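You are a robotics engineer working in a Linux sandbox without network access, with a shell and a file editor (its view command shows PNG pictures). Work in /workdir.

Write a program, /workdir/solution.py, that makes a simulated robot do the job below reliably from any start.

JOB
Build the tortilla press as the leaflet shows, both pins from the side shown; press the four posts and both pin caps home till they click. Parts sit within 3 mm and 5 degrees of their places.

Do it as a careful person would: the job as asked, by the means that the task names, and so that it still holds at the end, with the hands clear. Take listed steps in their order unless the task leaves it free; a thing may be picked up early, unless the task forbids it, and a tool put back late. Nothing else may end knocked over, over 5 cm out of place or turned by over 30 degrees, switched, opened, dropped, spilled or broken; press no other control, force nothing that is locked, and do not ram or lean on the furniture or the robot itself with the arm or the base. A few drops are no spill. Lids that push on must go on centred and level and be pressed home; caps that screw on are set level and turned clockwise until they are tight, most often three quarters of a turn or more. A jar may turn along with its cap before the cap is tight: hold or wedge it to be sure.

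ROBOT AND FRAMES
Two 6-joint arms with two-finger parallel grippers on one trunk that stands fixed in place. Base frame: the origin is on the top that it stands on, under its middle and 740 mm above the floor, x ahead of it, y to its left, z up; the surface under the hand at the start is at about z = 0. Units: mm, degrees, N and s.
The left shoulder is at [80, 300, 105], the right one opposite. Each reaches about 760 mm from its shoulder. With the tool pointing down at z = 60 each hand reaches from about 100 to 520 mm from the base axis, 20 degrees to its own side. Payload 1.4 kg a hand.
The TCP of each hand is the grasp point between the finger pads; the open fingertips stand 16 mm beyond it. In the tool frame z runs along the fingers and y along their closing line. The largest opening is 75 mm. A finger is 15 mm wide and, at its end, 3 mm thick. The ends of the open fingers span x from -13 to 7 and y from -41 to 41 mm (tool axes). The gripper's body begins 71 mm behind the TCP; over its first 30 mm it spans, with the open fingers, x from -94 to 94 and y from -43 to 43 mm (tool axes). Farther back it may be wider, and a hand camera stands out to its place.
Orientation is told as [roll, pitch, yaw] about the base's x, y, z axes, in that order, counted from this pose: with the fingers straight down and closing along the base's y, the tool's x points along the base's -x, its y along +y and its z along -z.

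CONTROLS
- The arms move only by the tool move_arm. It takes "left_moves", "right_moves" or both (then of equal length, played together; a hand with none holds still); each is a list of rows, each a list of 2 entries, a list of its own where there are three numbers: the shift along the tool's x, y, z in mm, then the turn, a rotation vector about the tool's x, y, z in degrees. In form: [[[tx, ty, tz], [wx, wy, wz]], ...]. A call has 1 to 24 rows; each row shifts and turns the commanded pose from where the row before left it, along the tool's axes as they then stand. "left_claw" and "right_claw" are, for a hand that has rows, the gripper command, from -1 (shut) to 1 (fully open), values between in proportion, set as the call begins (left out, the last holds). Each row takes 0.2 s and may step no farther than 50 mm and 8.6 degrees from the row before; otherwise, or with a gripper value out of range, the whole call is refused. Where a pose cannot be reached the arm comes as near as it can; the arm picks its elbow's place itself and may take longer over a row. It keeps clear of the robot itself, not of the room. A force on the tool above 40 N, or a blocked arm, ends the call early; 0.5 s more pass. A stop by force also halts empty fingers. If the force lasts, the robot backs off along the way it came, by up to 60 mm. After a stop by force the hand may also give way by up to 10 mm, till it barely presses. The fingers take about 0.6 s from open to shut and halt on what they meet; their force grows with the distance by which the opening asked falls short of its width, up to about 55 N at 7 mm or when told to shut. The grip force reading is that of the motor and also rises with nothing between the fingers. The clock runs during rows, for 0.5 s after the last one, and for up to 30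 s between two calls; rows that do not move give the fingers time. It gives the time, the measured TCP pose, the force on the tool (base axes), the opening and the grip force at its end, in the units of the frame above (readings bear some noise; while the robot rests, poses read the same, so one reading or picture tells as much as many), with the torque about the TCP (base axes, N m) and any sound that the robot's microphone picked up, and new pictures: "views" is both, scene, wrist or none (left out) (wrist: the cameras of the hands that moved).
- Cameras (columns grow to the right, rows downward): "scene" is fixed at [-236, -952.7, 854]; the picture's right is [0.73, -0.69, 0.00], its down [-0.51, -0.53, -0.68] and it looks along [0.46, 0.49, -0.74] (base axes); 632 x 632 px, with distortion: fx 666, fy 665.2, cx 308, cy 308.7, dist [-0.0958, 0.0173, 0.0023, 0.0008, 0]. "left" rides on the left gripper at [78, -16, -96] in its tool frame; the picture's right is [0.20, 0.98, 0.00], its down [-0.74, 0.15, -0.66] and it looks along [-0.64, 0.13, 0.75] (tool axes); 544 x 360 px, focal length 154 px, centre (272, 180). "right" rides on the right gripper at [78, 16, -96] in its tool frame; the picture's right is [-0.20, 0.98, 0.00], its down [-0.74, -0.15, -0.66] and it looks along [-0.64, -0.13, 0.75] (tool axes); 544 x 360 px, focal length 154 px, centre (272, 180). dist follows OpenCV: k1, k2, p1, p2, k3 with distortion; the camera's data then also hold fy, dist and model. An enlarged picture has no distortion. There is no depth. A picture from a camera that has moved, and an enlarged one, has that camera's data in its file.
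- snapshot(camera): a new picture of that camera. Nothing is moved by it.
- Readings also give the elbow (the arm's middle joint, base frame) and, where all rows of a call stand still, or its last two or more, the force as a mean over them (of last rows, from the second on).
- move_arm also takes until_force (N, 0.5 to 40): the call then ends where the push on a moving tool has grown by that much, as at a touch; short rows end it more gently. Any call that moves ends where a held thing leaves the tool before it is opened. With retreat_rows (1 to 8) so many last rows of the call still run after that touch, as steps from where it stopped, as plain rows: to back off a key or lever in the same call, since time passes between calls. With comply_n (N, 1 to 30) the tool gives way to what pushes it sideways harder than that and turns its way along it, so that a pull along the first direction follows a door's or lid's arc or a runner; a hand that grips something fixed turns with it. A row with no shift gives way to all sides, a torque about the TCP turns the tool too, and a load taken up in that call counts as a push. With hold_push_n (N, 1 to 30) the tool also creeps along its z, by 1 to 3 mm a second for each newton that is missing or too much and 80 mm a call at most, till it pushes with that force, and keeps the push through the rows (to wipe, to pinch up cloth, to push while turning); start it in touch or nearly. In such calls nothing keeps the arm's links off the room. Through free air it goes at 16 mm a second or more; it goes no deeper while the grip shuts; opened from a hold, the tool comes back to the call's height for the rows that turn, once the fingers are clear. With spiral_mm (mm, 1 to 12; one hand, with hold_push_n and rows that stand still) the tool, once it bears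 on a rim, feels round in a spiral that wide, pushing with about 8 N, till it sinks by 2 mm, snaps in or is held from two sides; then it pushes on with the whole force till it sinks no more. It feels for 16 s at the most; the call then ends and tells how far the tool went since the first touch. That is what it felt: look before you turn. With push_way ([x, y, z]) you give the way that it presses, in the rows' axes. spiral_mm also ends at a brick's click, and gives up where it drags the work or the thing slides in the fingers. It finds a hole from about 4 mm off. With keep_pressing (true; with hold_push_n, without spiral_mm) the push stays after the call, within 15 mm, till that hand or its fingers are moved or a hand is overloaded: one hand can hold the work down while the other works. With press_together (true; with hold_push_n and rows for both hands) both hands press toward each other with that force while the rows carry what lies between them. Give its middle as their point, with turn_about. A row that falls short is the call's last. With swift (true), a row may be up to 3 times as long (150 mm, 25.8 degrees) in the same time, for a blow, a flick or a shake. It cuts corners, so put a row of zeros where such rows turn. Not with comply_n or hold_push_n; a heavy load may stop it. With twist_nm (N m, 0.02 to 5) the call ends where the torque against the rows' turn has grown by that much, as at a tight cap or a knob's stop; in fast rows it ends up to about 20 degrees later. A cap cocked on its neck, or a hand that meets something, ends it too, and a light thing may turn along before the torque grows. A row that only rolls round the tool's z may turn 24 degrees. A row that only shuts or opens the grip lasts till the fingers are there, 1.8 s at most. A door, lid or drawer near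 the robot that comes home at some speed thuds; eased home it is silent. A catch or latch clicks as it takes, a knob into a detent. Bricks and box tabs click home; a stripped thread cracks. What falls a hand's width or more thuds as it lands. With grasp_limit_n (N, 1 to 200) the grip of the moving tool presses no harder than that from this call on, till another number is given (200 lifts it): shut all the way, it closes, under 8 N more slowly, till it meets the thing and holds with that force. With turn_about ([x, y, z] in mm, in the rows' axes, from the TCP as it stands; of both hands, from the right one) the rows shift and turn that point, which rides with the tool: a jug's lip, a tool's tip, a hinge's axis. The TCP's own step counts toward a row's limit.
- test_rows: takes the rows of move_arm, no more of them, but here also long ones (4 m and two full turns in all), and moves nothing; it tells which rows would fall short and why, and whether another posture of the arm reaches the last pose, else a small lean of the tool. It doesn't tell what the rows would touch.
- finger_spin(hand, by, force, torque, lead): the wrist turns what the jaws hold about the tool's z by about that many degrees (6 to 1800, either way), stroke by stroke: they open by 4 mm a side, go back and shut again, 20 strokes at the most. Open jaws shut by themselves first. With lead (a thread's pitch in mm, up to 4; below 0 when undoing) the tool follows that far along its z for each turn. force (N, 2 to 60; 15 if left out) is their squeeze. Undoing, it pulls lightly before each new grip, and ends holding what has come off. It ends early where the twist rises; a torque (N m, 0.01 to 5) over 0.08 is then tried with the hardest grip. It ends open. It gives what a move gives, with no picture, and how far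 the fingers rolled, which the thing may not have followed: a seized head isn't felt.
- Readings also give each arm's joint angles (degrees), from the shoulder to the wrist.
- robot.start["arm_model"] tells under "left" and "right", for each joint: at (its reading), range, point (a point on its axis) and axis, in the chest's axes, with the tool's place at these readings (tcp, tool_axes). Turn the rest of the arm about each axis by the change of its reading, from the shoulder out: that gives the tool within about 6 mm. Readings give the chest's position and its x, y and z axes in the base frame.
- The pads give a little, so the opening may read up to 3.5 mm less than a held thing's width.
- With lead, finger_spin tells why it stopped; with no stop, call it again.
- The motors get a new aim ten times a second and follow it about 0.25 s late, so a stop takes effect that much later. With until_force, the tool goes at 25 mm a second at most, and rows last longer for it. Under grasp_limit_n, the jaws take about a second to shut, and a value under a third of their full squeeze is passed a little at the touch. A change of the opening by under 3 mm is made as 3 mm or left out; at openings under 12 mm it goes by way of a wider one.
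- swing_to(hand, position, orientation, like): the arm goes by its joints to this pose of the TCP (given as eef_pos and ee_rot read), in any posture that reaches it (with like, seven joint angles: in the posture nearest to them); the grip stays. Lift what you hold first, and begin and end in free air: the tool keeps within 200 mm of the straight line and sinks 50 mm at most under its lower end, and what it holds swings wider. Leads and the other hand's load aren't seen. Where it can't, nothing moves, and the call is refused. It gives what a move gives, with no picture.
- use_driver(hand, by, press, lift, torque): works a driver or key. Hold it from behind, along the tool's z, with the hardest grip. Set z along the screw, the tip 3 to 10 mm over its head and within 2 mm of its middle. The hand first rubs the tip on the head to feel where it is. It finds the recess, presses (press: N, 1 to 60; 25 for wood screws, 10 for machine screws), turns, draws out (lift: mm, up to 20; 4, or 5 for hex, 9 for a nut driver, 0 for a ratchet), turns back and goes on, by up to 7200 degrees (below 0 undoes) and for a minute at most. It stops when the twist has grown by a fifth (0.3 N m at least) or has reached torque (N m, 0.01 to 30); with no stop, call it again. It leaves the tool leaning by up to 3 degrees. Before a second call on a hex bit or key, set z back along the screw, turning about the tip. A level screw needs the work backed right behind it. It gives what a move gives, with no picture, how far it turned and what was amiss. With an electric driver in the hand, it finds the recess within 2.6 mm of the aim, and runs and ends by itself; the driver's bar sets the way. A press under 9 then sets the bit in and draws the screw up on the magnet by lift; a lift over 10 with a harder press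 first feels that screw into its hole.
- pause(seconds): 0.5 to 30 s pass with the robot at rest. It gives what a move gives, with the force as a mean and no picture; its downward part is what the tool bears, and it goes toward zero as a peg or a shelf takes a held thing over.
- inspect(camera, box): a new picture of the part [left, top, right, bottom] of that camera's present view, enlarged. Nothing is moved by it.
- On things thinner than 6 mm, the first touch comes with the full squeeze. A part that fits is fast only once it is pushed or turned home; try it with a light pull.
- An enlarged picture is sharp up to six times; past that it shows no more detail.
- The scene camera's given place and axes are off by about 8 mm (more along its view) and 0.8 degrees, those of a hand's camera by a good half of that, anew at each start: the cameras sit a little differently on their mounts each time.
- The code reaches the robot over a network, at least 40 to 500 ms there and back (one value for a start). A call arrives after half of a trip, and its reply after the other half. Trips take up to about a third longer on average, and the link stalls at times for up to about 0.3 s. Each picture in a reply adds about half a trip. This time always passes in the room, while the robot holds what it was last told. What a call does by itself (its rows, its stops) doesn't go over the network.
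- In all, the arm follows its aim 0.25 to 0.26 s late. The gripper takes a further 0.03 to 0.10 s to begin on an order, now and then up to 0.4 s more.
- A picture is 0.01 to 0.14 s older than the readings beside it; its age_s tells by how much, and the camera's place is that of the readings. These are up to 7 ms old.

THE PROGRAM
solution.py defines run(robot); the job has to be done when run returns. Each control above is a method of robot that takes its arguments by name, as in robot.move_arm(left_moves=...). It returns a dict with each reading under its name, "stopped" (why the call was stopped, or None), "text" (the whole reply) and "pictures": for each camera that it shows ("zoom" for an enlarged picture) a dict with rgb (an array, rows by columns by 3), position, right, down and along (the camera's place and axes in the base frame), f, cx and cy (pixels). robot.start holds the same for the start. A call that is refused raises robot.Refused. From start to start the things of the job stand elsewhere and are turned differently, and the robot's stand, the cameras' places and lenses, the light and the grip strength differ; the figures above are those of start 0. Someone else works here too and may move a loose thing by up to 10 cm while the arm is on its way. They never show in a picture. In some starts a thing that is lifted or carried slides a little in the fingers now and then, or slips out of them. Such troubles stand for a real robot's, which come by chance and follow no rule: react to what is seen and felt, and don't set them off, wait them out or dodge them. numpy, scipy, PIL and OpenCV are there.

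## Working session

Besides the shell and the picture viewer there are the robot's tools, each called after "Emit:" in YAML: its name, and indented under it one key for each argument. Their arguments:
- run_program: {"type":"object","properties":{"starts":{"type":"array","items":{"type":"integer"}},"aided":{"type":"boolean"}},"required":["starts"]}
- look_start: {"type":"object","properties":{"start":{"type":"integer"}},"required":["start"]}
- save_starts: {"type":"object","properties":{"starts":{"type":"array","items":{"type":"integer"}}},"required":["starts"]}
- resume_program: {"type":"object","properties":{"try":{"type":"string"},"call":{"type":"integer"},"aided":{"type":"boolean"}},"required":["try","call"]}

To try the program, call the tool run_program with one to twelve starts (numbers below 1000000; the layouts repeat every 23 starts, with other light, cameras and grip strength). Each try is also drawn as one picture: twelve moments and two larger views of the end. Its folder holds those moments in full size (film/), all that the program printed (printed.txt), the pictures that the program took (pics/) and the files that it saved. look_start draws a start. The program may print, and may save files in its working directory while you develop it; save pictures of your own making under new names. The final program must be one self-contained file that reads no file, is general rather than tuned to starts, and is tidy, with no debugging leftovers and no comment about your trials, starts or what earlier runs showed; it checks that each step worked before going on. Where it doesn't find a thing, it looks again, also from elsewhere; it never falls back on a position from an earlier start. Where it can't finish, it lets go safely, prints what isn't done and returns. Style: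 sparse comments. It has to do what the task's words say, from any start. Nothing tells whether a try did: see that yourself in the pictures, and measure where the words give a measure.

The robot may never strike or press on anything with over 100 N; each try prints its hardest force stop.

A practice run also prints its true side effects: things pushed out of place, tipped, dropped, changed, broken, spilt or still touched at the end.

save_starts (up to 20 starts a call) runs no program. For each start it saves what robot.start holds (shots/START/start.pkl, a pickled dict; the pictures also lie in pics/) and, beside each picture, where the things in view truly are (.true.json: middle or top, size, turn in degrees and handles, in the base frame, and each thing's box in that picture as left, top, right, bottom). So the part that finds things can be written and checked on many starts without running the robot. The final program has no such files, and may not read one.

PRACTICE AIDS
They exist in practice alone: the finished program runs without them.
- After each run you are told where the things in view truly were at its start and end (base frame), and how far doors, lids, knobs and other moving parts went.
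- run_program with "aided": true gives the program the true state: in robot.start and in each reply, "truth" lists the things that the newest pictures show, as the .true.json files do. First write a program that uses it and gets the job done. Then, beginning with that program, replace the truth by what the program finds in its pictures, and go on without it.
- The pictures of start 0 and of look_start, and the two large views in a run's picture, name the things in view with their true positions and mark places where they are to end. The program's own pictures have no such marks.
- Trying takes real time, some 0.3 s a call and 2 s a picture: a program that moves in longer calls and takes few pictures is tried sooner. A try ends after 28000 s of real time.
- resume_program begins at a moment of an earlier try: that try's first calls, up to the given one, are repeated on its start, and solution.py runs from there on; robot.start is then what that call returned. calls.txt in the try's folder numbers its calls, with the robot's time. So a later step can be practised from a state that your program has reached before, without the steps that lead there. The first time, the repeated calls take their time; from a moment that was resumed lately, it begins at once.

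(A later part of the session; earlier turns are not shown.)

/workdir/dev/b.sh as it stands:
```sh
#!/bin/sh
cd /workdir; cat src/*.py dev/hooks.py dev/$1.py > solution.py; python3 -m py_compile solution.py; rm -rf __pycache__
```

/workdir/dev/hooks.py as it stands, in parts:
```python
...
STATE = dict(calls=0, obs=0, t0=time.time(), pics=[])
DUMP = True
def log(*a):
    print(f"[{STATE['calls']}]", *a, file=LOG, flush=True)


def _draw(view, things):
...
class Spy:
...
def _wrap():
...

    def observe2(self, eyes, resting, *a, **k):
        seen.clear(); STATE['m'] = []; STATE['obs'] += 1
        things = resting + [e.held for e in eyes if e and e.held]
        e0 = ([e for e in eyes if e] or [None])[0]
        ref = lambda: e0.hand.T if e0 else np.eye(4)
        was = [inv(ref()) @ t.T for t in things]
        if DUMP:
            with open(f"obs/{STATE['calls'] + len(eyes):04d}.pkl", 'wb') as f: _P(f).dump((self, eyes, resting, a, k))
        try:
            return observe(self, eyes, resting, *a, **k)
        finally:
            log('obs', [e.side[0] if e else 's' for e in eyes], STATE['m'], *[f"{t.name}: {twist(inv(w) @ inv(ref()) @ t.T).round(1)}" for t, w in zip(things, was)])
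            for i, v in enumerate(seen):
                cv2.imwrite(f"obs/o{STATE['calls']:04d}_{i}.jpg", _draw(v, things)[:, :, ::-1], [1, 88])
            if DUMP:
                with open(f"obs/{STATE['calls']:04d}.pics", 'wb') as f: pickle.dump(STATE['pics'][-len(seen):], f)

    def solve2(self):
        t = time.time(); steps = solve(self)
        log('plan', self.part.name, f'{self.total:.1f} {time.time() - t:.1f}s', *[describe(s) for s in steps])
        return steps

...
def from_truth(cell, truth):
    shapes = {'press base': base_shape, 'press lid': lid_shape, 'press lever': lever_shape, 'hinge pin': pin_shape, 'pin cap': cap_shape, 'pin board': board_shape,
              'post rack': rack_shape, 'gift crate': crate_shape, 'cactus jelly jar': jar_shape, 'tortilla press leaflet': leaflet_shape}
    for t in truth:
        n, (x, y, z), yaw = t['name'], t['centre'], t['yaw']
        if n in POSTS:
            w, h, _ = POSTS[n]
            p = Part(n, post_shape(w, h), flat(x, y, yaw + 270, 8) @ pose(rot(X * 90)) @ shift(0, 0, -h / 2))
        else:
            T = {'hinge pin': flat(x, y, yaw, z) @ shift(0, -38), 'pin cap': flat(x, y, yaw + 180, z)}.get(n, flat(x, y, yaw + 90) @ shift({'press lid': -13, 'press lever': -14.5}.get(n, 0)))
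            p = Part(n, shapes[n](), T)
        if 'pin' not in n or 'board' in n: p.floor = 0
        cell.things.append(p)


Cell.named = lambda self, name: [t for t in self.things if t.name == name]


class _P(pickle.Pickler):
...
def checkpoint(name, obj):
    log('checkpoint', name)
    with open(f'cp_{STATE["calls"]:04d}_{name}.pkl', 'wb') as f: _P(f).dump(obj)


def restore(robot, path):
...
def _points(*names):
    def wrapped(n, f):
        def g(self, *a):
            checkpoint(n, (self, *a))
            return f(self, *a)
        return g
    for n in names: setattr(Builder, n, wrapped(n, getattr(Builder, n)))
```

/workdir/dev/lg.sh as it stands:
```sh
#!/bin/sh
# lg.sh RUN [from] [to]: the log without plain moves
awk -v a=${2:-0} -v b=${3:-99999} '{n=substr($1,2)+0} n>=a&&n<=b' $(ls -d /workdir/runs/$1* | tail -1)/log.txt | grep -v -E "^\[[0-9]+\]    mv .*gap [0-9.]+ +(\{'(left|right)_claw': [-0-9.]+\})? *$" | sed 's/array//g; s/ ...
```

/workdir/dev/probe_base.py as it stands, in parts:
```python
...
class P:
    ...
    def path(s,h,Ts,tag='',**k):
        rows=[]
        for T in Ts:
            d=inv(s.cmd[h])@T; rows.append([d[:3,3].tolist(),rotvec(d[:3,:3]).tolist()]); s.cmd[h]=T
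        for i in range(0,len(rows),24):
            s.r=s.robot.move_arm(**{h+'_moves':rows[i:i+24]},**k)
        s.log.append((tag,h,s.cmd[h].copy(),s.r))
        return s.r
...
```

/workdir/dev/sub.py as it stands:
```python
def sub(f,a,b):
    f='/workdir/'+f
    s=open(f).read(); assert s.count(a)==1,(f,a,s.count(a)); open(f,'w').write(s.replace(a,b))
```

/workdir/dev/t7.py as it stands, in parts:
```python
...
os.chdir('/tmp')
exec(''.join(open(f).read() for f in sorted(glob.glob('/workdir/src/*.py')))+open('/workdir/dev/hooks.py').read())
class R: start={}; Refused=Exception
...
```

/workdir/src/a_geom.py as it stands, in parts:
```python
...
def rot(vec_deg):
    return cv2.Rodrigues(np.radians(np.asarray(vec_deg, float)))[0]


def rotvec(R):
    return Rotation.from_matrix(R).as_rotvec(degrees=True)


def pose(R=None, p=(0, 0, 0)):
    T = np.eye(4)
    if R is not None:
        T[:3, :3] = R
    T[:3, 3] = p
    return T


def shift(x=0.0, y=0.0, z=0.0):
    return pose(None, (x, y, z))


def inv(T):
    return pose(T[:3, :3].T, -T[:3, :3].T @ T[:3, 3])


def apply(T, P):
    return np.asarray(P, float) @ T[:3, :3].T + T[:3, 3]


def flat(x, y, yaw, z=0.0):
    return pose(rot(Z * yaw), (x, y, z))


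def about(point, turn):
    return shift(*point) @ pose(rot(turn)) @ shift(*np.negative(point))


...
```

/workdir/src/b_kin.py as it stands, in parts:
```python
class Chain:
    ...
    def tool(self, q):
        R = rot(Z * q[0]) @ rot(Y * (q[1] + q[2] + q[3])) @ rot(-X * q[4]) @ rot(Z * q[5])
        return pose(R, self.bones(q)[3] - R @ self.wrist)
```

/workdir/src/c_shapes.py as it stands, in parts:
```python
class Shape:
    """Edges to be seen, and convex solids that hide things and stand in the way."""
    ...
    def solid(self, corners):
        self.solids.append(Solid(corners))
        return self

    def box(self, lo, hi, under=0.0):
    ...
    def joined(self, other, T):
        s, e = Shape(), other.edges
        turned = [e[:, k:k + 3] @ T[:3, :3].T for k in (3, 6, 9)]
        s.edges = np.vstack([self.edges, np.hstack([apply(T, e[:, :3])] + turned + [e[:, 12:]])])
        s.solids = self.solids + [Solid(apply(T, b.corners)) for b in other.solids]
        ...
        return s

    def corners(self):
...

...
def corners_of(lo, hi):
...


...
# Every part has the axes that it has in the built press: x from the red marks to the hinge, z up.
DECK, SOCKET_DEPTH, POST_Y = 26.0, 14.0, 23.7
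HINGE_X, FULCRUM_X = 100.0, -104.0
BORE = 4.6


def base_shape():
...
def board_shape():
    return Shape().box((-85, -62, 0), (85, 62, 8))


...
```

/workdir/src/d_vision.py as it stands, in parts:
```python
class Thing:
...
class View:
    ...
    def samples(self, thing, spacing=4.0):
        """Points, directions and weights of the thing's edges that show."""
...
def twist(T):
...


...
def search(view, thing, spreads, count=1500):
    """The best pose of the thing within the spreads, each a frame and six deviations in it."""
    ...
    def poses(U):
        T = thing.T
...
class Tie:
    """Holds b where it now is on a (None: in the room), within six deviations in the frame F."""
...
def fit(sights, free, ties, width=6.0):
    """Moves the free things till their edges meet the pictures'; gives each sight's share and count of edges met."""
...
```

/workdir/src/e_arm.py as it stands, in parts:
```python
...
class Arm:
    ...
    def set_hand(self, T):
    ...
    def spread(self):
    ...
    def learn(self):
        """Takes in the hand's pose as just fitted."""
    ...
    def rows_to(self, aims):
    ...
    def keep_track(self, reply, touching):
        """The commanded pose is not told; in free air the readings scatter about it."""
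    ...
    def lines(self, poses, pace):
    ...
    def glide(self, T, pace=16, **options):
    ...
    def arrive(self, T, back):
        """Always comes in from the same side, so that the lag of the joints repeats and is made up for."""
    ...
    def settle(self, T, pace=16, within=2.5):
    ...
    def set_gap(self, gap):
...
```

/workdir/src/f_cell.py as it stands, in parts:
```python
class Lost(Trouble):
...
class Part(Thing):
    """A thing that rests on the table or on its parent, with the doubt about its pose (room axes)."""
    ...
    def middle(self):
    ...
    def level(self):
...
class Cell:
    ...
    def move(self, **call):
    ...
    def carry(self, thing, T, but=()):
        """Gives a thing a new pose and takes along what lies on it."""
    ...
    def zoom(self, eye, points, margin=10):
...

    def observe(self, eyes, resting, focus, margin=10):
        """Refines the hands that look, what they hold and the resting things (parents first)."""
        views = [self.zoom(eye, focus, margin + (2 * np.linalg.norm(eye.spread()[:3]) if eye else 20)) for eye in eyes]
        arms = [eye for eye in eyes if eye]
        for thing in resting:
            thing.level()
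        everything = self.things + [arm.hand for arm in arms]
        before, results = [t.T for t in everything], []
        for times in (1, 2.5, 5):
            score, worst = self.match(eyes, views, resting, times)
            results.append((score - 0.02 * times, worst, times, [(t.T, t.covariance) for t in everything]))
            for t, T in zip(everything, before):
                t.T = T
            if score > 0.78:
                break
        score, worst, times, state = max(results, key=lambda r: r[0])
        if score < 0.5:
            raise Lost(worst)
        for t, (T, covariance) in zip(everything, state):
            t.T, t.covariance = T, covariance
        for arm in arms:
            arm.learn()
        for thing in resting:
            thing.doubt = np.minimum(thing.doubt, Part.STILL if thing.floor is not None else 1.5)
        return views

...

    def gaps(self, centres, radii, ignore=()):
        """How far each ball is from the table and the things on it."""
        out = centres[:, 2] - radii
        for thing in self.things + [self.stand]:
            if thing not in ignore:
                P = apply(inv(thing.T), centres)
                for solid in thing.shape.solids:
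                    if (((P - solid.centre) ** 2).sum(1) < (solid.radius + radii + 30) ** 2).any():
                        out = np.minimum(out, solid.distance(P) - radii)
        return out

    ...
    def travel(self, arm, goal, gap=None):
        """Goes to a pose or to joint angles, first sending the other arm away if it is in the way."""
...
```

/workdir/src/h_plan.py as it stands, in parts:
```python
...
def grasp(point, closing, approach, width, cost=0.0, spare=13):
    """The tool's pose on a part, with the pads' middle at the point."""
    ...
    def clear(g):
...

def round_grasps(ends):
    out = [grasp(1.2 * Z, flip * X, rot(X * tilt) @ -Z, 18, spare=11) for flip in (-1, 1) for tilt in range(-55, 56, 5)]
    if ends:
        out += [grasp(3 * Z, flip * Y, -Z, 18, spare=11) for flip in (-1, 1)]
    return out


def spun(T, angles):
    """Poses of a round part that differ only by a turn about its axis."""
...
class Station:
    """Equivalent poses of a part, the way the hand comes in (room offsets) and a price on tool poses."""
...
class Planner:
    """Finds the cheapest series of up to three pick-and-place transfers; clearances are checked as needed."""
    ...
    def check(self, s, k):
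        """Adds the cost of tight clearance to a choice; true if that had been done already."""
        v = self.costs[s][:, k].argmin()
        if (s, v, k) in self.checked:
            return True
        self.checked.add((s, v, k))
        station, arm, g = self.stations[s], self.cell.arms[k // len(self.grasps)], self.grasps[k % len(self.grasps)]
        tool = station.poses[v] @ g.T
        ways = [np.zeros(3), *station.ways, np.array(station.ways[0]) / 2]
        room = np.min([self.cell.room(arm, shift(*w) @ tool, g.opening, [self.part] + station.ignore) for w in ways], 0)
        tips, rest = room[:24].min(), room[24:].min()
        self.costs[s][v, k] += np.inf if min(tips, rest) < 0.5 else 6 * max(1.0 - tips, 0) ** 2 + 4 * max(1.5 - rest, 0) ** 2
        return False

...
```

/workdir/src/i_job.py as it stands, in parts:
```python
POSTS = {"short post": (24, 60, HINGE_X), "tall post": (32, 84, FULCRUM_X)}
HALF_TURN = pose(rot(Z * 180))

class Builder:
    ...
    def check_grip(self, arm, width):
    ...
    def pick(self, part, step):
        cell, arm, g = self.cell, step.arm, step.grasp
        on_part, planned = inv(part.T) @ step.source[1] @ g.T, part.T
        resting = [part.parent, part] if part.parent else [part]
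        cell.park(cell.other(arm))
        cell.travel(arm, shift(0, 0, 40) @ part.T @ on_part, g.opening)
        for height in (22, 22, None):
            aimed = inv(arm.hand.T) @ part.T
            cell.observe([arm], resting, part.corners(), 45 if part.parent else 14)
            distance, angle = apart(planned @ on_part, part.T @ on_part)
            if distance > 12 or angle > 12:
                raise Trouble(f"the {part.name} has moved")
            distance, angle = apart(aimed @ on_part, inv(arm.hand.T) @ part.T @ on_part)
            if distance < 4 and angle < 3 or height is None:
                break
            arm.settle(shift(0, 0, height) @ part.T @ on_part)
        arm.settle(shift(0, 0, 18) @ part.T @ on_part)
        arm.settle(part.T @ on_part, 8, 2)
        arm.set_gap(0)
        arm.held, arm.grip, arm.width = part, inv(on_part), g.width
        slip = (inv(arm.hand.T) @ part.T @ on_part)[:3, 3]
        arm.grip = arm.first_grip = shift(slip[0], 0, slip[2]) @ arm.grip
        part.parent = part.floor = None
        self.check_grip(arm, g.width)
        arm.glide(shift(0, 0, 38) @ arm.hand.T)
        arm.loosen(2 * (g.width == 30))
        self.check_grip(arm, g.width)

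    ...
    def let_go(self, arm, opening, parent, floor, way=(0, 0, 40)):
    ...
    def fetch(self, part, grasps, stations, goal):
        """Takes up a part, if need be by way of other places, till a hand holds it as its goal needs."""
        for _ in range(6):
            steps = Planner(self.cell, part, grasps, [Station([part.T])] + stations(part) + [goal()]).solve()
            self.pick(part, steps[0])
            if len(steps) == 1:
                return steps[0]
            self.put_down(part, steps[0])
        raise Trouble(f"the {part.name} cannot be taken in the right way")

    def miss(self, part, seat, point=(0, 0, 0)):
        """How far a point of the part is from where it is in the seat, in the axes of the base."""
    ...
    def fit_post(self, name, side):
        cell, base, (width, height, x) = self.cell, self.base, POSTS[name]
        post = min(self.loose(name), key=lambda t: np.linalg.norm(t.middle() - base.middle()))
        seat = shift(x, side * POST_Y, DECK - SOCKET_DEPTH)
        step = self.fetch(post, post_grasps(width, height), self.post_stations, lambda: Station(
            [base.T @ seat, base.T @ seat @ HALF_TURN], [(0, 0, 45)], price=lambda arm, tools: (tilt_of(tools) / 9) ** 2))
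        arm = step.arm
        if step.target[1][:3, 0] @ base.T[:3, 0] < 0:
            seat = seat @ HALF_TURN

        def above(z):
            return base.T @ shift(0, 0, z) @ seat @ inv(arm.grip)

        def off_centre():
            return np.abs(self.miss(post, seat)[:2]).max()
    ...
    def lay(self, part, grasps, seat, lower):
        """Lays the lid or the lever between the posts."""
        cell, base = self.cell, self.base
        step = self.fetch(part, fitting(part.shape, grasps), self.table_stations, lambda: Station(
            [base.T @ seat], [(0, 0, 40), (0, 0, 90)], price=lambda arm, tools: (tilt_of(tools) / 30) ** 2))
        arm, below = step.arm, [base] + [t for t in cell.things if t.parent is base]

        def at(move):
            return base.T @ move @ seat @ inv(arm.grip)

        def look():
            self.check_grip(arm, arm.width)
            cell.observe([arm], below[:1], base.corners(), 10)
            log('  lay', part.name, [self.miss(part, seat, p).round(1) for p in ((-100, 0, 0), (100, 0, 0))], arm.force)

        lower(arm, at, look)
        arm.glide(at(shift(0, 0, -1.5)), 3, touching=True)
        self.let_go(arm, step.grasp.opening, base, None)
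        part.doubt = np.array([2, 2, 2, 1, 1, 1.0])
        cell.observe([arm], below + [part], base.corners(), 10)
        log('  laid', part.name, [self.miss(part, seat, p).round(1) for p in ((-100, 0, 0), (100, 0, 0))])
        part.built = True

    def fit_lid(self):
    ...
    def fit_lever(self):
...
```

```bash
cd /workdir; python3 - <<'E'
import pickle,cv2,numpy as np,json,glob
for s in (11,20):
    tr=json.load(open(f'/workdir/shots/{s}/pics/000_scene.true.json'))['things']
    bx=[t['box'] for t in tr if 'pin' in t['name']]
    print([ (t['name'],t['centre'],t['yaw'],t['size'],t['box']) for t in tr if 'board' in t['name']])
    z=pickle.load(open(f'/workdir/runs/005_start{s}/zooms.pkl','rb'))
    print(type(z), [ (k if not isinstance(k,(dict,tuple)) else str(k)[:60]) for k in z][:20])
E
```

```text
[('pin board', [257.0, -234.0, 11.0], -90.0, [124.0, 170.0, 22.0], [396, 225, 486, 328])]
<class 'list'> ["({'name': 'press base', 'centre': [340.0, 70.0, 14.0], 'size", "({'name': 'press lid', 'centre': [340.0, 326.0, 21.0], 'size", "({'name': 'press lever', 'centre': [460.0, 320.0, 25.0], 'si", "({'name': 'hinge pin', 'centre': [203.0, -237.0, 22.0], 'siz", "({'name': 'hinge pin', 'centre': [258.0, -238.0, 22.0], 'siz", "({'name': 'short post', 'centre': [204.0, 227.0, 8.0], 'size", "({'name': 'short post', 'centre': [145.0, 151.0, 8.0], 'size", "({'name': 'tall post', 'centre': [391.0, -98.0, 8.0], 'size'", "({'name': 'tall post', 'centre': [415.0, -209.0, 8.0], 'size", "({'name': 'pin cap', 'centre': [311.0, -199.0, 17.0], 'size'", "({'name': 'pin cap', 'centre': [310.0, -259.0, 17.0], 'size'", "({'name': 'pin board', 'centre': [257.0, -234.0, 11.0], 'siz", "({'name': 'post rack', 'centre': [255.0, -95.0, 10.0], 'size"]
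[('pin board', [273.0, -440.0, 11.0], -95.0, [124.0, 170.0, 22.0], [433, 160, 554, 255])]
<class 'list'> ["({'name': 'press base', 'centre': [328.0, -121.0, 14.0], 'si", "({'name': 'press lid', 'centre': [201.0, 89.0, 21.0], 'size'", "({'name': 'press lever', 'centre': [410.0, 144.0, 25.0], 'si", "({'name': 'hinge pin', 'centre': [218.0, -439.0, 22.0], 'siz", "({'name': 'hinge pin', 'centre': [273.0, -444.0, 22.0], 'siz", "({'name': 'short post', 'centre': [485.0, -395.0, 8.0], 'siz", "({'name': 'short post', 'centre': [124.0, -436.0, 8.0], 'siz", "({'name': 'tall post', 'centre': [435.0, -270.0, 8.0], 'size", "({'name': 'tall post', 'centre': [102.0, -165.0, 8.0], 'size", "({'name': 'pin cap', 'centre': [329.0, -410.0, 17.0], 'size'", "({'name': 'pin cap', 'centre': [324.0, -469.0, 17.0], 'size'", "({'name': 'pin board', 'centre': [273.0, -440.0, 11.0], 'siz", "({'name': 'post rack', 'centre': [255.0, -295.0, 10.0], 'siz"]
```

```bash
cd /workdir; python3 - <<'E'
import pickle,cv2,numpy as np
o=[]
for s in (11,20):
    z=pickle.load(open(f'/workdir/runs/005_start{s}/zooms.pkl','rb'))
    p=z[11][1]; p=p.get('pictures',{}).get('zoom',p)
    o.append(cv2.resize(p['rgb'][:,:,::-1],None,fx=1.25,fy=1.25,interpolation=cv2.INTER_CUBIC))
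cv2.imwrite('dev/o.jpg',np.hstack(o),[1,92])
E
```

```text
(no output)
```

View /workdir/dev/o.jpg

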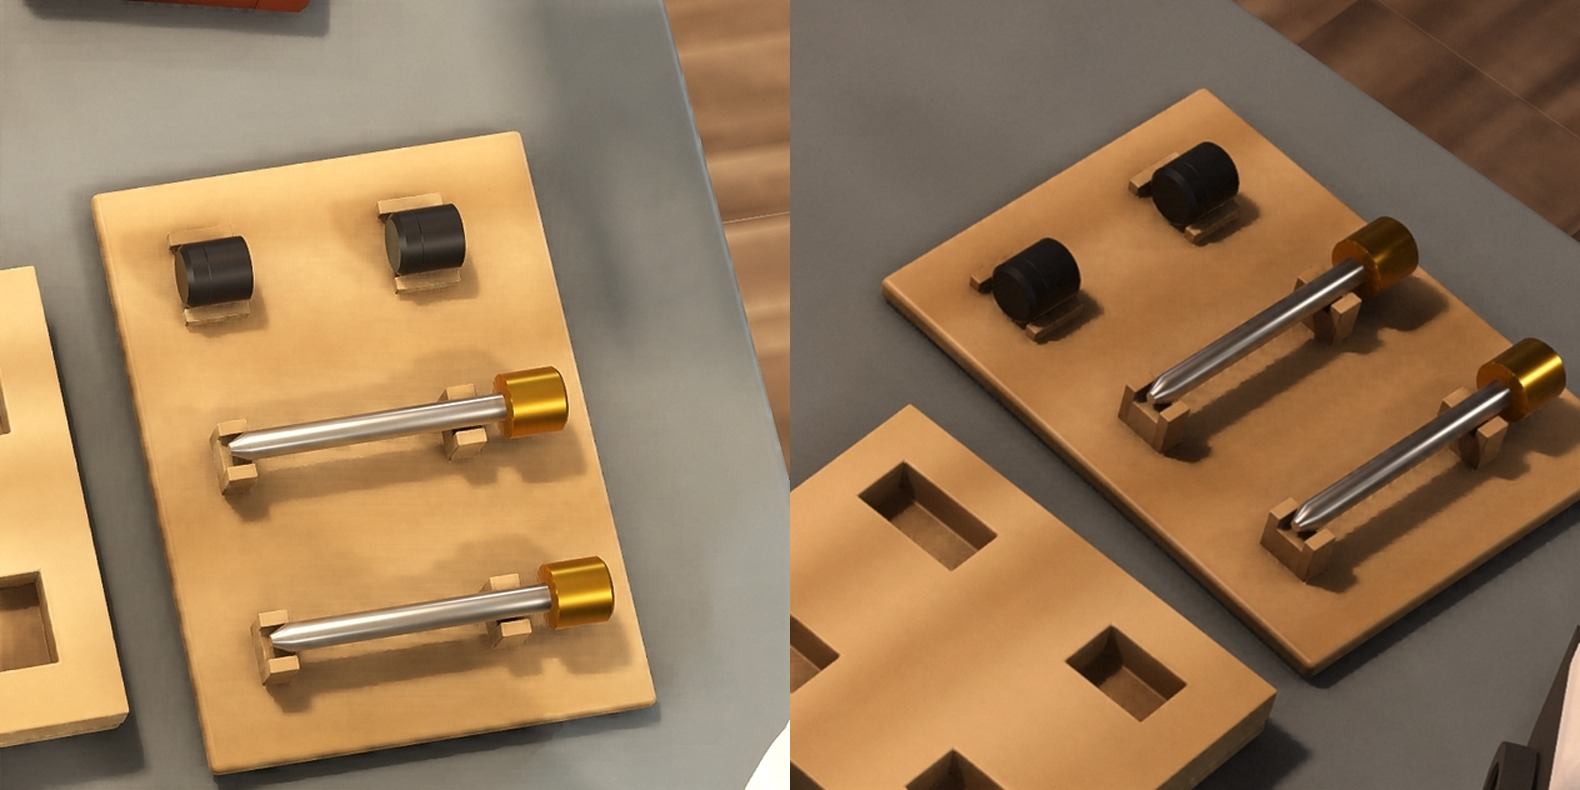

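```bash
cd /workdir; cat > /tmp/e.py <<'E'
import sys,re; sys.path.insert(0,'/workdir/dev')
from sub import sub
sub('src/c_shapes.py',"26.0, 14.0, 23.7","26.8, 14.8, 23.7")
sub('src/c_shapes.py',"""    return Shape().box((-85, -62, 0), (85, 62, 8))
""","""    s = Shape().box((-85, -62, 0), (85, 62, 8))
    for x, y, _ in PIN_PLACES:
        s.solid(corners_of((x - 9, y + 15, 8), (x + 9, y + 21, 20))).solid(corners_of((x - 9, y + 80, 8), (x + 9, y + 88, 20)))
    for x, y, _ in CAP_PLACES:
        s.solid(corners_of((x - 13, y - 8, 8), (x + 13, y + 8, 13)))
    return s
""")
sub('src/c_shapes.py',"BORE = 4.6\n","BORE = 4.6\nPIN_PLACES, CAP_PLACES = ((0.3, -41.7, 22.3), (-54.7, -41.7, 22.3)), ((53.4, 35, 17.5), (53.4, -25, 17.5))\n")
s=open('/workdir/src/f_cell.py').read()
a,b=s.index("    def observe("),s.index("    def gaps(")
s=s[:a]+'''    def witness(self, eye, thing, focus, margin):
        """A further view with its camera fitted to the thing, or None if it shows too little of that."""
        view = self.zoom(eye, focus, margin)
        camera = view.carrier = Thing(T=view.carrier.T)
        spreads = [(shift(*thing.middle()), np.hypot(thing.doubt, (4, 4, 3, 0.4, 0.4, 0.7)))] + ([(eye.hand.T, eye.spread())] if eye else [])
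        camera.T = thing.T @ inv(search(view, thing, spreads)) @ camera.T
        share, count = fit([(view, thing)], [camera], [Tie(None, camera, *spreads[0])])[0]
        return view if share > 0.65 and count > 40 else None

    def observe(self, arm, resting, focus, margin=10, witness=None):
        """Refines the pose of a hand, of what it holds and of resting things, which lie on the first of them."""
        views = [self.zoom(arm, focus, margin + 2 * np.linalg.norm(arm.spread()[:3]))] + [witness] * bool(witness)
        for thing in resting:
            thing.level()
        everything = self.things + [view.carrier for view in views]
        before, results = [t.T for t in everything], []
        for times in (1, 2.5, 5):
            score, worst = self.match(arm, views, resting, times)
            results.append((score - 0.02 * times, worst, times, [(t.T, t.covariance) for t in everything]))
            for t, T in zip(everything, before):
                t.T = T
            if score > 0.76:
                break
        score, worst, times, state = max(results, key=lambda r: r[0])
        if score < 0.5:
            raise Lost(worst)
        for t, (T, covariance) in zip(everything, state):
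            t.T, t.covariance = T, covariance
        arm.learn()
        for thing in resting:
            thing.doubt = np.minimum(thing.doubt, Part.STILL if thing.floor is not None else 1.5)

    def match(self, arm, views, resting, times):
        root, held, cameras = resting[0], [arm.held] * bool(arm.held), [view.carrier for view in views]
        spreads = {t: (shift(*t.middle()), t.doubt * (times, times, 1, 1, 1, times)) for t in resting}
        ties = [Tie(None, root, *spreads[root]), Tie(None, arm.hand, arm.hand.T, arm.spread())]
        ties += [Tie(root, camera, spreads[root][0], (3, 3, 3, 0.5, 0.5, 0.5)) for camera in cameras[1:]]
        loose = [Tie(root, t, *spreads[t]) for t in resting[1:]]
        if held:
            loose.append(Tie(arm.hand, Thing(T=arm.hand.T @ arm.first_grip), arm.hand.T @ self.PAD, self.IN_HAND * times))
            loose[-1].b = arm.held
        T = search(views[0], root, [spreads[root], (arm.hand.T, arm.spread() * (0.8 + 0.4 * times))])
        arm.set_hand(root.T @ inv(T) @ arm.hand.T)
        was = root.T
        fit([(view, root) for view in views], [root] + cameras, ties)
        root.T, now = was, root.T
        self.carry(root, now)
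        arm.set_hand(arm.hand.T)
        for thing in resting[1:]:
            view = max(views, key=lambda v: len(v.samples(thing)[0]))
            self.carry(thing, search(view, thing, [(shift(*thing.middle()), spreads[thing][1])], 600))
        if held:
            arm.held.T = search(views[0], arm.held, [(arm.hand.T @ self.PAD, self.IN_HAND * times)], 900)
        sights = [(view, thing) for view in views for thing in resting + held]
        was = [t.T for t in resting]
        quality = fit(sights, resting + held + cameras, ties + loose, 4.0)
        for thing, T in zip(resting, was):
            thing.T, now = T, thing.T
            self.carry(thing, now, resting)
        shares = {}
        for (view, thing), (share, count) in zip(sights, quality):
            shares[thing] = max(shares.get(thing, 0), share * min(1, count / 15))
        worst = min(shares, key=shares.get)
        return shares[worst], worst

'''+s[b:]
open('/workdir/src/f_cell.py','w').write(s)
sub('src/h_plan.py',"""def round_grasps(ends):
    out = [grasp(1.2 * Z, flip * X, rot(X * tilt) @ -Z, 18, spare=11) for flip in (-1, 1) for tilt in range(-55, 56, 5)]
    if ends:
        out += [grasp(3 * Z, flip * Y, -Z, 18, spare=11) for flip in (-1, 1)]
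    return out
""","""def round_grasps(y, by_the_ends):
    out = [grasp((0, y, 2.2), flip * X, rot(X * tilt) @ -Z, 18, spare=11) for flip in (-1, 1) for tilt in range(-55, 56, 5)]
    return out + [grasp(2 * Z, flip * Y, -Z, 18, spare=11) for flip in (-1, 1) if by_the_ends]
""")
sub('src/h_plan.py',"""        ways = [np.zeros(3), *station.ways, np.array(station.ways[0]) / 2]
        room = np.min([self.cell.room(arm, shift(*w) @ tool, g.opening, [self.part] + station.ignore) for w in ways], 0)
""","""        states = [(w, g.opening) for w in (0 * Z, *station.ways, np.array(station.ways[0]) / 2)] + [(0 * Z, g.width)]
        room = np.min([self.cell.room(arm, shift(*w) @ tool, gap, [self.part] + station.ignore) for w, gap in states], 0)
""")
s=open('/workdir/src/i_job.py').read()
s=re.sub(r"observe\(\[arm\], ","observe(arm, ",s)
s=s.replace("[Station([part.T])] + stations(part)","[Station(spun(part.T, SPINS) if part.name in ROUND else [part.T])] + stations(part)")
s=s.replace("HALF_TURN = ",'ROUND, SPINS = ("hinge pin", "pin cap"), range(-45, 46, 15)\nHALF_TURN = ')
s=s.replace("""        on_part, planned = inv(part.T) @ step.source[1] @ g.T, part.T
""","""        part.T = planned = step.source[1]
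        on_part = g.T
""")
s=s.replace("""            cell.observe(arm, below[:1], base.corners(), 10)
""","""            cell.observe(arm, [base], base.corners(), 10, cell.witness(None, base, np.vstack([base.corners(), part.corners()]), 10))
""").replace("""        cell.observe(arm, below + [part], base.corners(), 10)
""","""        cell.observe(arm, [base, part], base.corners(), 10, cell.witness(None, base, np.vstack([base.corners(), part.corners()]), 10))
""").replace("arm, below = step.arm, [base] + [t for t in cell.things if t.parent is base]","arm = step.arm")
s+='''
    def round_stations(self, part):
        cell, out = self.cell, []
        spots = [(x, y, 0) for x in (-80, 0, 80) for y in (-140, 140)]
        if part.name == "pin cap":
            spots += [(x, y, DECK + 17) for x in (-35, 35) for y in (-50, 50)]
        for x, y, z in spots:
            for yaw in range(0, 360, 30):
                T = self.base.T @ flat(x, y, yaw, z + 8.9)
                if part.name == "hinge pin":
                    T = T @ shift(0, -30) @ about((0, 7.6, -8.9), -4 * X)
                P = apply(T, part.shape.corners()) * (1, 1, 0) + (z + 18) * Z
                if cell.gaps(P, np.zeros(len(P)), [part]).min() > 14:
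                    out.append(Station(spun(T, SPINS), cost=1.0 * (z > 0), on=self.base))
        return out

    def axle_station(self, seat, side, way):
        """A pin or cap at its seat, coming from one side; the hand's camera should look along it."""
        T, out = self.base.T @ seat, side * self.base.T[:3, 1]

        def price(arm, tools):
            ray = tools[..., :3, :] @ arm.mount[:, 3] - (T[:3, 3] - way * out)
            askew = np.degrees(np.arccos(ray @ out / np.linalg.norm(ray, axis=-1)))
            return np.where((arm.sign * out[1] > 0) & (np.abs(tools[..., :3, 1] @ out) < 0.5), (askew / 45) ** 2, np.inf)

        return Station(spun(T, range(-30, 31, 10)), [way * out, way * out + 35 * Z], price=price)

    def spin_of(self, step, seat):
        return seat @ pose(rot(Y * rotvec((self.base.T @ seat)[:3, :3].T @ step.target[1][:3, :3])[1]))

    def fit_pin(self, x, z):
        cell, base, pin = self.cell, self.base, self.loose("hinge pin")[0]
        seat, tip = shift(x, -POST_Y - 15.6, z), 84 * Y
        step = self.fetch(pin, round_grasps(-2.5, False), self.round_stations, lambda: self.axle_station(seat, -1, 85))
        arm, seat = step.arm, self.spin_of(step, seat)

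        def at(out, up=0):
            return base.T @ shift(0, -out, up) @ seat @ inv(arm.grip)

        def look():
            self.check_grip(arm, arm.width)
            focus = np.vstack([pin.corners(), apply(base.T @ seat, (0, 8, 0))])
            cell.observe(arm, [base], focus, 60, cell.witness(None, base, focus, 80))
            log('  pin', self.miss(pin, seat).round(1), self.miss(pin, seat, tip).round(1), arm.force, base.T[:2, 3])

        cell.travel(arm, at(92, 35))
        look()
        arm.glide(at(92))
        for _ in range(10):
            arm.arrive(at(81), -12 * base.T[:3, 1])
            look()
            if np.hypot(*self.miss(pin, seat, tip)[::2]) < 1.6:
                break
        for out in (66, 50, 30, 10, -1):
            arm.glide(at(out), 5, touching=True)
            base.doubt = np.array([2, 4, 0.2, 0.15, 0.15, 1.5])
            look()
        self.let_go(arm, step.grasp.opening, base, None)
        pin.built = True
        return pin, step

    def fit_cap(self, pin, pin_step, x, z):
        cell, base, cap = self.cell, self.base, self.loose("pin cap")[0]
        seat = shift(x, POST_Y + 18, z)
        step = self.fetch(cap, round_grasps(3, True), self.round_stations, lambda: self.axle_station(seat, 1, 25))
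        arm, seat, backer = step.arm, self.spin_of(step, seat), pin_step.arm
        home = shift(x, -POST_Y - 15.6, z)
        home = self.spin_of(pin_step, home)

        def at(out, up=0):
            return base.T @ shift(0, out, up) @ seat @ inv(arm.grip)

        def look():
            self.check_grip(arm, arm.width)
            focus = np.vstack([cap.corners(), apply(base.T @ seat, (0, -10, 0))])
            cell.observe(arm, [base], focus, 70, cell.witness(None, base, focus, 80))
            log('  cap', self.miss(cap, seat, -9 * Y).round(1), arm.force, backer.force, base.T[:2, 3])

        cell.travel(arm, at(28, 35))
        look()
        arm.glide(at(28))
        g = pin_step.grasp
        cell.travel(backer, shift(0, 0, 40) @ base.T @ home @ g.T, g.opening)
        cell.observe(backer, [base, pin], pin.corners(), 60)
        backer.settle(shift(0, 0, 16) @ base.T @ shift(0, -1.5) @ home @ g.T)
        cell.observe(backer, [base, pin], pin.corners(), 60)
        backer.settle(base.T @ shift(0, -1.5) @ home @ g.T, 8, 2)
        backer.set_gap(0)
        for _ in range(10):
            arm.arrive(at(16), 12 * base.T[:3, 1])
            look()
            if np.hypot(*self.miss(cap, seat, -9 * Y)[::2]) < 1.6:
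                break
        clicks = cell.clicks
        start = backer.hand.T
        for a, b in ((6, 2), (0, 4), (-4, 8), (-8, 12), (-12, 16), (-16, 20), (-20, 24)):
            aims = [arm.lines([at(a)], 3), backer.lines([shift(*b * base.T[:3, 1]) @ start], 3)]
            n = max(map(len, aims))
            reply = cell.move(**{h.side + "_moves": h.rows_to(w + w[-1:] * (n - len(w))) for h, w in zip((arm, backer), aims)})
            for h in arm, backer:
                h.keep_track(reply, True)
            log('  press', a, self.miss(cap, seat).round(1), (backer.hand.T - start)[:3, 3], arm.force, backer.force)
            if cell.clicks > clicks or reply["stopped"]:
                break
        aims = [arm.lines([at(0)], 4), backer.lines([start], 4)]
        n = max(map(len, aims))
        reply = cell.move(**{h.side + "_moves": h.rows_to(w + w[-1:] * (n - len(w))) for h, w in zip((arm, backer), aims)})
        self.let_go(arm, step.grasp.opening, base, None)
        backer.set_gap(g.opening)
        backer.glide(shift(0, 0, 40) @ backer.hand.T)
        cap.built = True
'''
open('/workdir/src/i_job.py','w').write(s)
s=open('/workdir/dev/hooks.py').read()
a,b=s.index("    def observe2"),s.index("    def solve2")
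s=s[:a]+'''    def observe2(self, arm, resting, focus, margin=10, witness=None):
        seen.clear(); STATE['m'] = []; STATE['obs'] += 1
        things = resting + [arm.held] * bool(arm.held)
        was = [inv(arm.hand.T) @ t.T for t in things]
        if DUMP:
            with open(f"obs/{STATE['calls'] + 1:04d}.pkl", 'wb') as f: _P(f).dump((self, arm, resting, focus, margin, witness and witness.carrier))
        try:
            return observe(self, arm, resting, focus, margin, witness)
        finally:
            log('obs', arm.side[0] + 'w' * bool(witness), STATE['m'], *[f"{t.name}: {twist(inv(w) @ inv(arm.hand.T) @ t.T).round(1)}" for t, w in zip(things, was)])
            for i, v in enumerate(seen + [witness] * bool(witness)):
                cv2.imwrite(f"obs/o{STATE['calls']:04d}_{i}.jpg", _draw(v, things)[:, :, ::-1], [1, 88])
            if DUMP:
                with open(f"obs/{STATE['calls']:04d}.pics", 'wb') as f: pickle.dump(STATE['pics'][-2:], f)

'''+s[b:]
s+='''

def dev_scene(cell, base):
    v = cell.zoom(None, base.corners(), 40)
    T = search(v, base, [(shift(*base.middle()), [15, 15, 8, .6, .6, 1.])], 3000)
    cell.scene.T = base.T @ inv(T) @ cell.scene.T
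    log('scene', fit([(v, base)], [cell.scene], [Tie(None, cell.scene, shift(*base.middle()), [10, 10, 10, .8, .8, .8])]))
'''
s=s.replace("        cell.things.append(p)\n","""        cell.things.append(p)
    if not cell.named('pin board'):
        p = cell.named('pin cap')[0]
        cell.things.append(Part('pin board', board_shape(), p.T @ shift(*-np.array(CAP_PLACES[0])))); cell.things[-1].floor = 0
    for p in cell.named('hinge pin') + cell.named('pin cap'): p.parent = cell.named('pin board')[0]
""")
open('/workdir/dev/hooks.py','w').write(s)
E
python3 /tmp/e.py; cat > dev/m3.py <<'E'
def run(robot):
    _wrap(); _points('fit_lever', 'fit_pin', 'fit_cap')
    b, = restore(robot, '016*/cp_*end.pkl')
    cell = b.cell
    b.base.shape = base_shape()
    for t in [t for t in cell.things if t.built]:
        cell.things.remove(t); b.base.shape = b.base.shape.joined(t.shape, shift(POSTS[t.name][2], POST_Y * np.sign((inv(b.base.T) @ t.T)[1, 3]), 12))
    for p in cell.named('hinge pin') + cell.named('pin cap'): p.parent = cell.named('pin board')[0]
    try:
        dev_scene(cell, b.base)
        b.fit_lid()
        b.fit_cap(*b.fit_pin(HINGE_X, 57), HINGE_X, 57)
        b.fit_lever()
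        b.fit_cap(*b.fit_pin(FULCRUM_X, 81), FULCRUM_X, 81)
        checkpoint('end', (b,))
    except Exception:
        traceback.print_exc(file=sys.stdout)
E
sh dev/b.sh m3
```

```text
(no output)
```

Emit:
resume_program:
  try: "runs/016_start13"
  call: 249

```text
start 13: the program ran to its end; ended at 432 s after 28 calls; force stops 0; side effects: none; picture: runs/018_start13/film.png
truly, at the start (base frame, mm): press base middle [340.0, 70.0, 14.0], turned -90.0 degrees; press lid middle [290.0, 314.0, 21.0], turned -2.0 degrees; press lever middle [425.0, 349.0, 25.0], turned 2.0 degrees; hinge pin middle [186.0, -273.0, 22.0], turned 5.0 degrees; hinge pin middle [240.0, -268.0, 22.0], turned 5.0 degrees; short post middle [155.0, 196.0, 8.0], turned -51.0 degrees; short post middle [126.0, -93.0, 8.0], turned 45.0 degrees; tall post middle [469.0, -247.0, 8.0], turned -49.0 degrees; tall post middle [139.0, 40.0, 8.0], turned -137.0 degrees; pin cap middle [290.0, -225.0, 17.0], turned -175.0 degrees; pin cap middle [295.0, -285.0, 17.0], turned -175.0 degrees; pin board middle [240.0, -265.0, 11.0], turned -85.0 degrees; cactus jelly jar middle [320.0, 495.0, 41.0], turned -90.0 degrees; post rack middle [255.0, -95.0, 10.0], turned -90.0 degrees; cactus jelly jar middle [210.0, 495.0, 41.0], turned -90.0 degrees; tortilla press leaflet middle [595.0, 33.0, 133.0], turned -89.0 degrees
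truly, at the end (base frame, mm): press base middle [339.0, 70.0, 14.0], turned -90.0 degrees; press lid middle [351.0, 70.0, 48.0], turned -90.0 degrees; press lever middle [425.0, 349.0, 25.0], turned 2.0 degrees; hinge pin middle [186.0, -273.0, 22.0], turned 5.0 degrees; hinge pin middle [240.0, -268.0, 22.0], turned 5.0 degrees; short post middle [440.0, 93.0, 42.0], turned 90.0 degrees; short post middle [439.0, 46.0, 42.0], turned -90.0 degrees; tall post middle [235.0, 46.0, 54.0], turned -90.0 degrees; tall post middle [236.0, 94.0, 54.0], turned 90.0 degrees; pin cap middle [290.0, -225.0, 17.0], turned -175.0 degrees; pin cap middle [295.0, -285.0, 17.0], turned -175.0 degrees; post rack middle [255.0, -95.0, 10.0], turned -90.0 degrees; tortilla press leaflet middle [595.0, 33.0, 133.0], turned -89.0 degrees; pin board middle [240.0, -265.0, 11.0], turned -85.0 degrees; cactus jelly jar middle [320.0, 495.0, 41.0], turned -90.0 degrees
Traceback (most recent call last):
  File "solution.py", line 1680, in run
    b.fit_cap(*b.fit_pin(HINGE_X, 57), HINGE_X, 57)
               ~~~~~~~~~^^^^^^^^^^^^^
  File "solution.py", line 1659, in g
    return f(self, *a)
  File "solution.py", line 1426, in fit_pin
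    step = self.fetch(pin, round_grasps(-2.5, False), self.round_stations, lambda: self.axle_station(seat, -1, 85))
  File "solution.py", line 1281, in fetch
    steps = Planner(self.cell, part, grasps, [Station(spun(part.T, SPINS) if part.name in ROUND else [part.T])] + stations(part) + [goal()]).solve()
  File "solution.py", line 1580, in solve2
    t = time.time(); steps = solve(self)
                             ~~~~~^^^^^^
  File "solution.py", line 1174, in solve
    raise Trouble(f"no hand can bring the {self.part.name} to its place")
<run_path>.Trouble: no hand can bring the hinge pin to its place
```

```bash
cd /workdir; sh dev/lg.sh 018; ls runs/018_start13; cat dev/pl.py; cat > dev/off.py <<'E'
import sys,glob,json,os
os.makedirs('/tmp/off',exist_ok=True); os.chdir('/tmp/off')
exec(compile(''.join(open(f).read() for f in sorted(glob.glob('/workdir/src/*.py')))+open('/workdir/dev/hooks.py').read(),'all','exec'))
class R: start={}; Refused=Exception
E
cat > /tmp/t.py <<'E'
exec(open('/workdir/dev/off.py').read())
b,x,z=restore(R,'018*/cp_*fit_pin.pkl'); cell=b.cell; pin=b.loose('hinge pin')[0]
seat=shift(x,-POST_Y-15.6,z); G=round_grasps(-2.5,False)
P=Planner(cell,pin,G,[Station(spun(pin.T,SPINS)),b.axle_station(seat,-1,85)])
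for s in (0,1):
  for k in range(len(G),2*len(G),2):
    c=P.costs[s][:,k]; v=c.argmin()
    if np.isfinite(c[v]):
        g=G[k-len(G)]; tool=P.stations[s].poses[v]@g.T
        r=[cell.room(cell.arms[1],tool,gap,[pin]) for gap in (29,18)]
        print(s,k,v,round(c[v],1),tool[:3,0].round(2),[(x.min().round(2),x.argmin()) for x in r])
E
python3 /tmp/t.py
```

```text
[250] scene [(0.8896577164176485, 546)]
[250] plan press lid 7.5 0.0s | l w30/46 tilt -15>-15 to [343. 71. 67.]
[253] obs l ['0.92 press lid'] press lid: [ 3.7 -0. -1.9 0.3 -1.1 0.7]
[260] obs lw ['0.90 press lid'] press base: [-0.3 -1.9 -0.4 -0.2 0. -0. ] press lid: [ 0.3 0.1 -0.2 0.1 0. -0.1]
[260] lay press lid [([ 9.7, 3.3, 88.2]), ([ 9.7, 5.1, 87.5])] [-1.7 0.9 -5.7]
[263] obs lw ['0.91 press lid'] press base: [-0.1 -0.1 0.1 -0.1 0. 0. ] press lid: [-0.3 -0. 0.2 0. 0. -0. ]
[263] lay press lid [([ 7.1, 1.3, 54.7]), ([ 7.1, 1. , 52.5])] [ 2.4 -2.1 -2.2]
[266] obs lw ['0.88 press base'] press base: [-0.2 0.3 -0. 0.1 0. -0. ] press lid: [ 0.2 0.1 -0. -0.1 0. 0.1]
[266] lay press lid [([-0.4, 3.5, 37.5]), ([-0.4, 4.2, 37. ])] [-2.5 4.7 -6.4]
[269] obs lw ['0.89 press base'] press base: [ 1.2 0.8 0.3 -0.1 -0.1 0.3] press lid: [-0.1 -0. 0.1 0. -0. 0. ]
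[269] lay press lid [([-0.9, 0.4, 11. ]), ([-0.9, 0.7, 10.9])] [ 0.6 -2.3 -2.9]
[272] obs lw ['0.89 press base'] press base: [-0.2 -0.2 -0.6 -0.1 -0.1 0. ] press lid: [ 0.1 -0. 0.1 -0. -0.1 -0.1]
[272] lay press lid [([-0.6, 0.8, 5. ]), ([-0.6, 0.7, 5.4])] [-0.5 0.5 -2.7]
[277] obs lw ['0.88 press base'] press base: [-0.4 -0.1 -0.2 0.1 0.1 -0.1] press lid: [-0.1 -0.1 -0.2 0. 0.1 0. ]
[277] laid press lid [([-0.7, 0.7, -0.3]), ([-0.7, 0.7, -0.2])]
[277] checkpoint fit_pin
calls.txt
cp_0277_fit_pin.pkl
film
film.png
log.txt
obs
pics
printed.txt
solution.py
from c import *
import os,json
os.makedirs('/tmp/w',exist_ok=True); os.chdir('/tmp/w')
exec(open('/workdir/dev/hooks.py').read())
class Fake:
    def __init__(s,n): s.start=pickle.load(open(f'/workdir/shots/{n}/start.pkl','rb'))
def truth(s):
    T=[];seen=set()
    for c in ['scene','left','right']:
        for t in json.load(open(f'/workdir/shots/{s}/pics/000_{c}.true.json'))['things']:
            k=(t['name'],tuple(t['centre']))
            if k not in seen: seen.add(k); T.append(t)
    N={t['name']:t for t in T}
    if 'tortilla press leaflet' not in N: T.append(dict(name='tortilla press leaflet',centre=[602,N['press base']['centre'][1]-30,0],yaw=-90))
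    if 'pin board' not in N:
        p=max([t for t in T if t['name']=='hinge pin'],key=lambda t:t['centre'][0]); T.append(dict(name='pin board',centre=[p['centre'][0]-.5,p['centre'][1]+4,0],yaw=p['yaw']-90))
    return T
def world(s):
    cell=Cell(Fake(s)); from_truth(cell,truth(s)); return cell
if __name__=='__main__':
  for s in map(int,sys.argv[1:]):
    cell=world(s); b=Builder(cell)
    for n in POSTS:
        for p in cell.named(n):
            t=time.time()
            try: print(s,n,p.middle().round(),*map(describe,b.plan_post(p,1)),'%.1fs'%(time.time()-t))
            except Trouble as e: print(s,e,time.time()-t)
0 50 3 0.6 [ 0.07 -0.82  0.57] [(np.float64(0.84), np.int64(120)), (np.float64(-0.07), np.int64(26))]
0 52 3 0.3 [ 0.08 -0.9   0.42] [(np.float64(1.71), np.int64(117)), (np.float64(1.11), np.int64(24))]
0 54 3 0.1 [ 0.08 -0.96  0.26] [(np.float64(2.23), np.int64(24)), (np.float64(2.23), np.int64(27))]
0 56 3 0.0 [ 0.09 -0.99  0.09] [(np.float64(2.65), np.int64(14)), (np.float64(2.31), np.int64(12))]
0 58 3 0.0 [ 0.09 -0.99 -0.09] [(np.float64(2.46), np.int64(210)), (np.float64(2.46), np.int64(210))]
0 60 3 0.2 [ 0.08 -0.96 -0.26] [(np.float64(2.49), np.int64(210)), (np.float64(2.49), np.int64(210))]
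0 62 4 2.0 [-0.03 -0.91 -0.41] [(np.float64(1.31), np.int64(9)), (np.float64(2.02), np.int64(9))]
0 72 4 3.5 [-0.23  0.75 -0.62] [(np.float64(1.03), np.int64(11)), (np.float64(1.53), np.int64(233))]
0 74 3 0.5 [-0.08  0.86 -0.5 ] [(np.float64(2.78), np.int64(216)), (np.float64(2.78), np.int64(216))]
0 76 3 0.2 [-0.08  0.94 -0.34] [(np.float64(2.72), np.int64(216)), (np.float64(2.72), np.int64(216))]
0 78 3 0.0 [-0.09  0.98 -0.17] [(np.float64(2.76), np.int64(234)), (np.float64(2.76), np.int64(234))]
0 80 3 0.0 [-0.09  1.    0.  ] [(np.float64(2.91), np.int64(234)), (np.float64(2.91), np.int64(234))]
0 82 3 0.0 [-0.09  0.98  0.17] [(np.float64(3.09), np.int64(234)), (np.float64(3.09), np.int64(234))]
0 84 3 0.2 [-0.08  0.94  0.34] [(np.float64(3.25), np.int64(234)), (np.float64(3.25), np.int64(234))]
0 86 3 0.4 [-0.08  0.86  0.5 ] [(np.float64(2.75), np.int64(119)), (np.float64(2.79), np.int64(117))]
0 88 3 0.9 [-0.07  0.76  0.64] [(np.float64(0.74), np.int64(119)), (np.float64(0.75), np.int64(117))]
1 54 0 2.3 [-0.13 -0.97  0.22] [(np.float64(-1.74), np.int64(42)), (np.float64(-1.79), np.int64(24))]
1 56 0 1.2 [-0.04 -1.    0.08] [(np.float64(-1.1), np.int64(43)), (np.float64(-1.18), np.int64(12))]
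1 58 1 0.7 [ 0.03 -1.   -0.08] [(np.float64(0.14), np.int64(28)), (np.float64(-1.18), np.int64(12))]
1 60 2 0.5 [ 0.05 -0.97 -0.26] [(np.float64(0.67), np.int64(12)), (np.float64(-0.99), np.int64(14))]
1 62 2 0.5 [ 0.07 -0.91 -0.42] [(np.float64(0.49), np.int64(12)), (np.float64(-0.61), np.int64(12))]
1 64 3 0.7 [ 0.   -0.82 -0.57] [(np.float64(1.25), np.int64(14)), (np.float64(-0.07), np.int64(14))]
1 66 3 1.0 [ 0.   -0.71 -0.71] [(np.float64(1.25), np.int64(14)), (np.float64(0.45), np.int64(0))]
1 68 3 1.5 [ 0.   -0.57 -0.82] [(np.float64(1.25), np.int64(2)), (np.float64(0.46), np.int64(2))]
```

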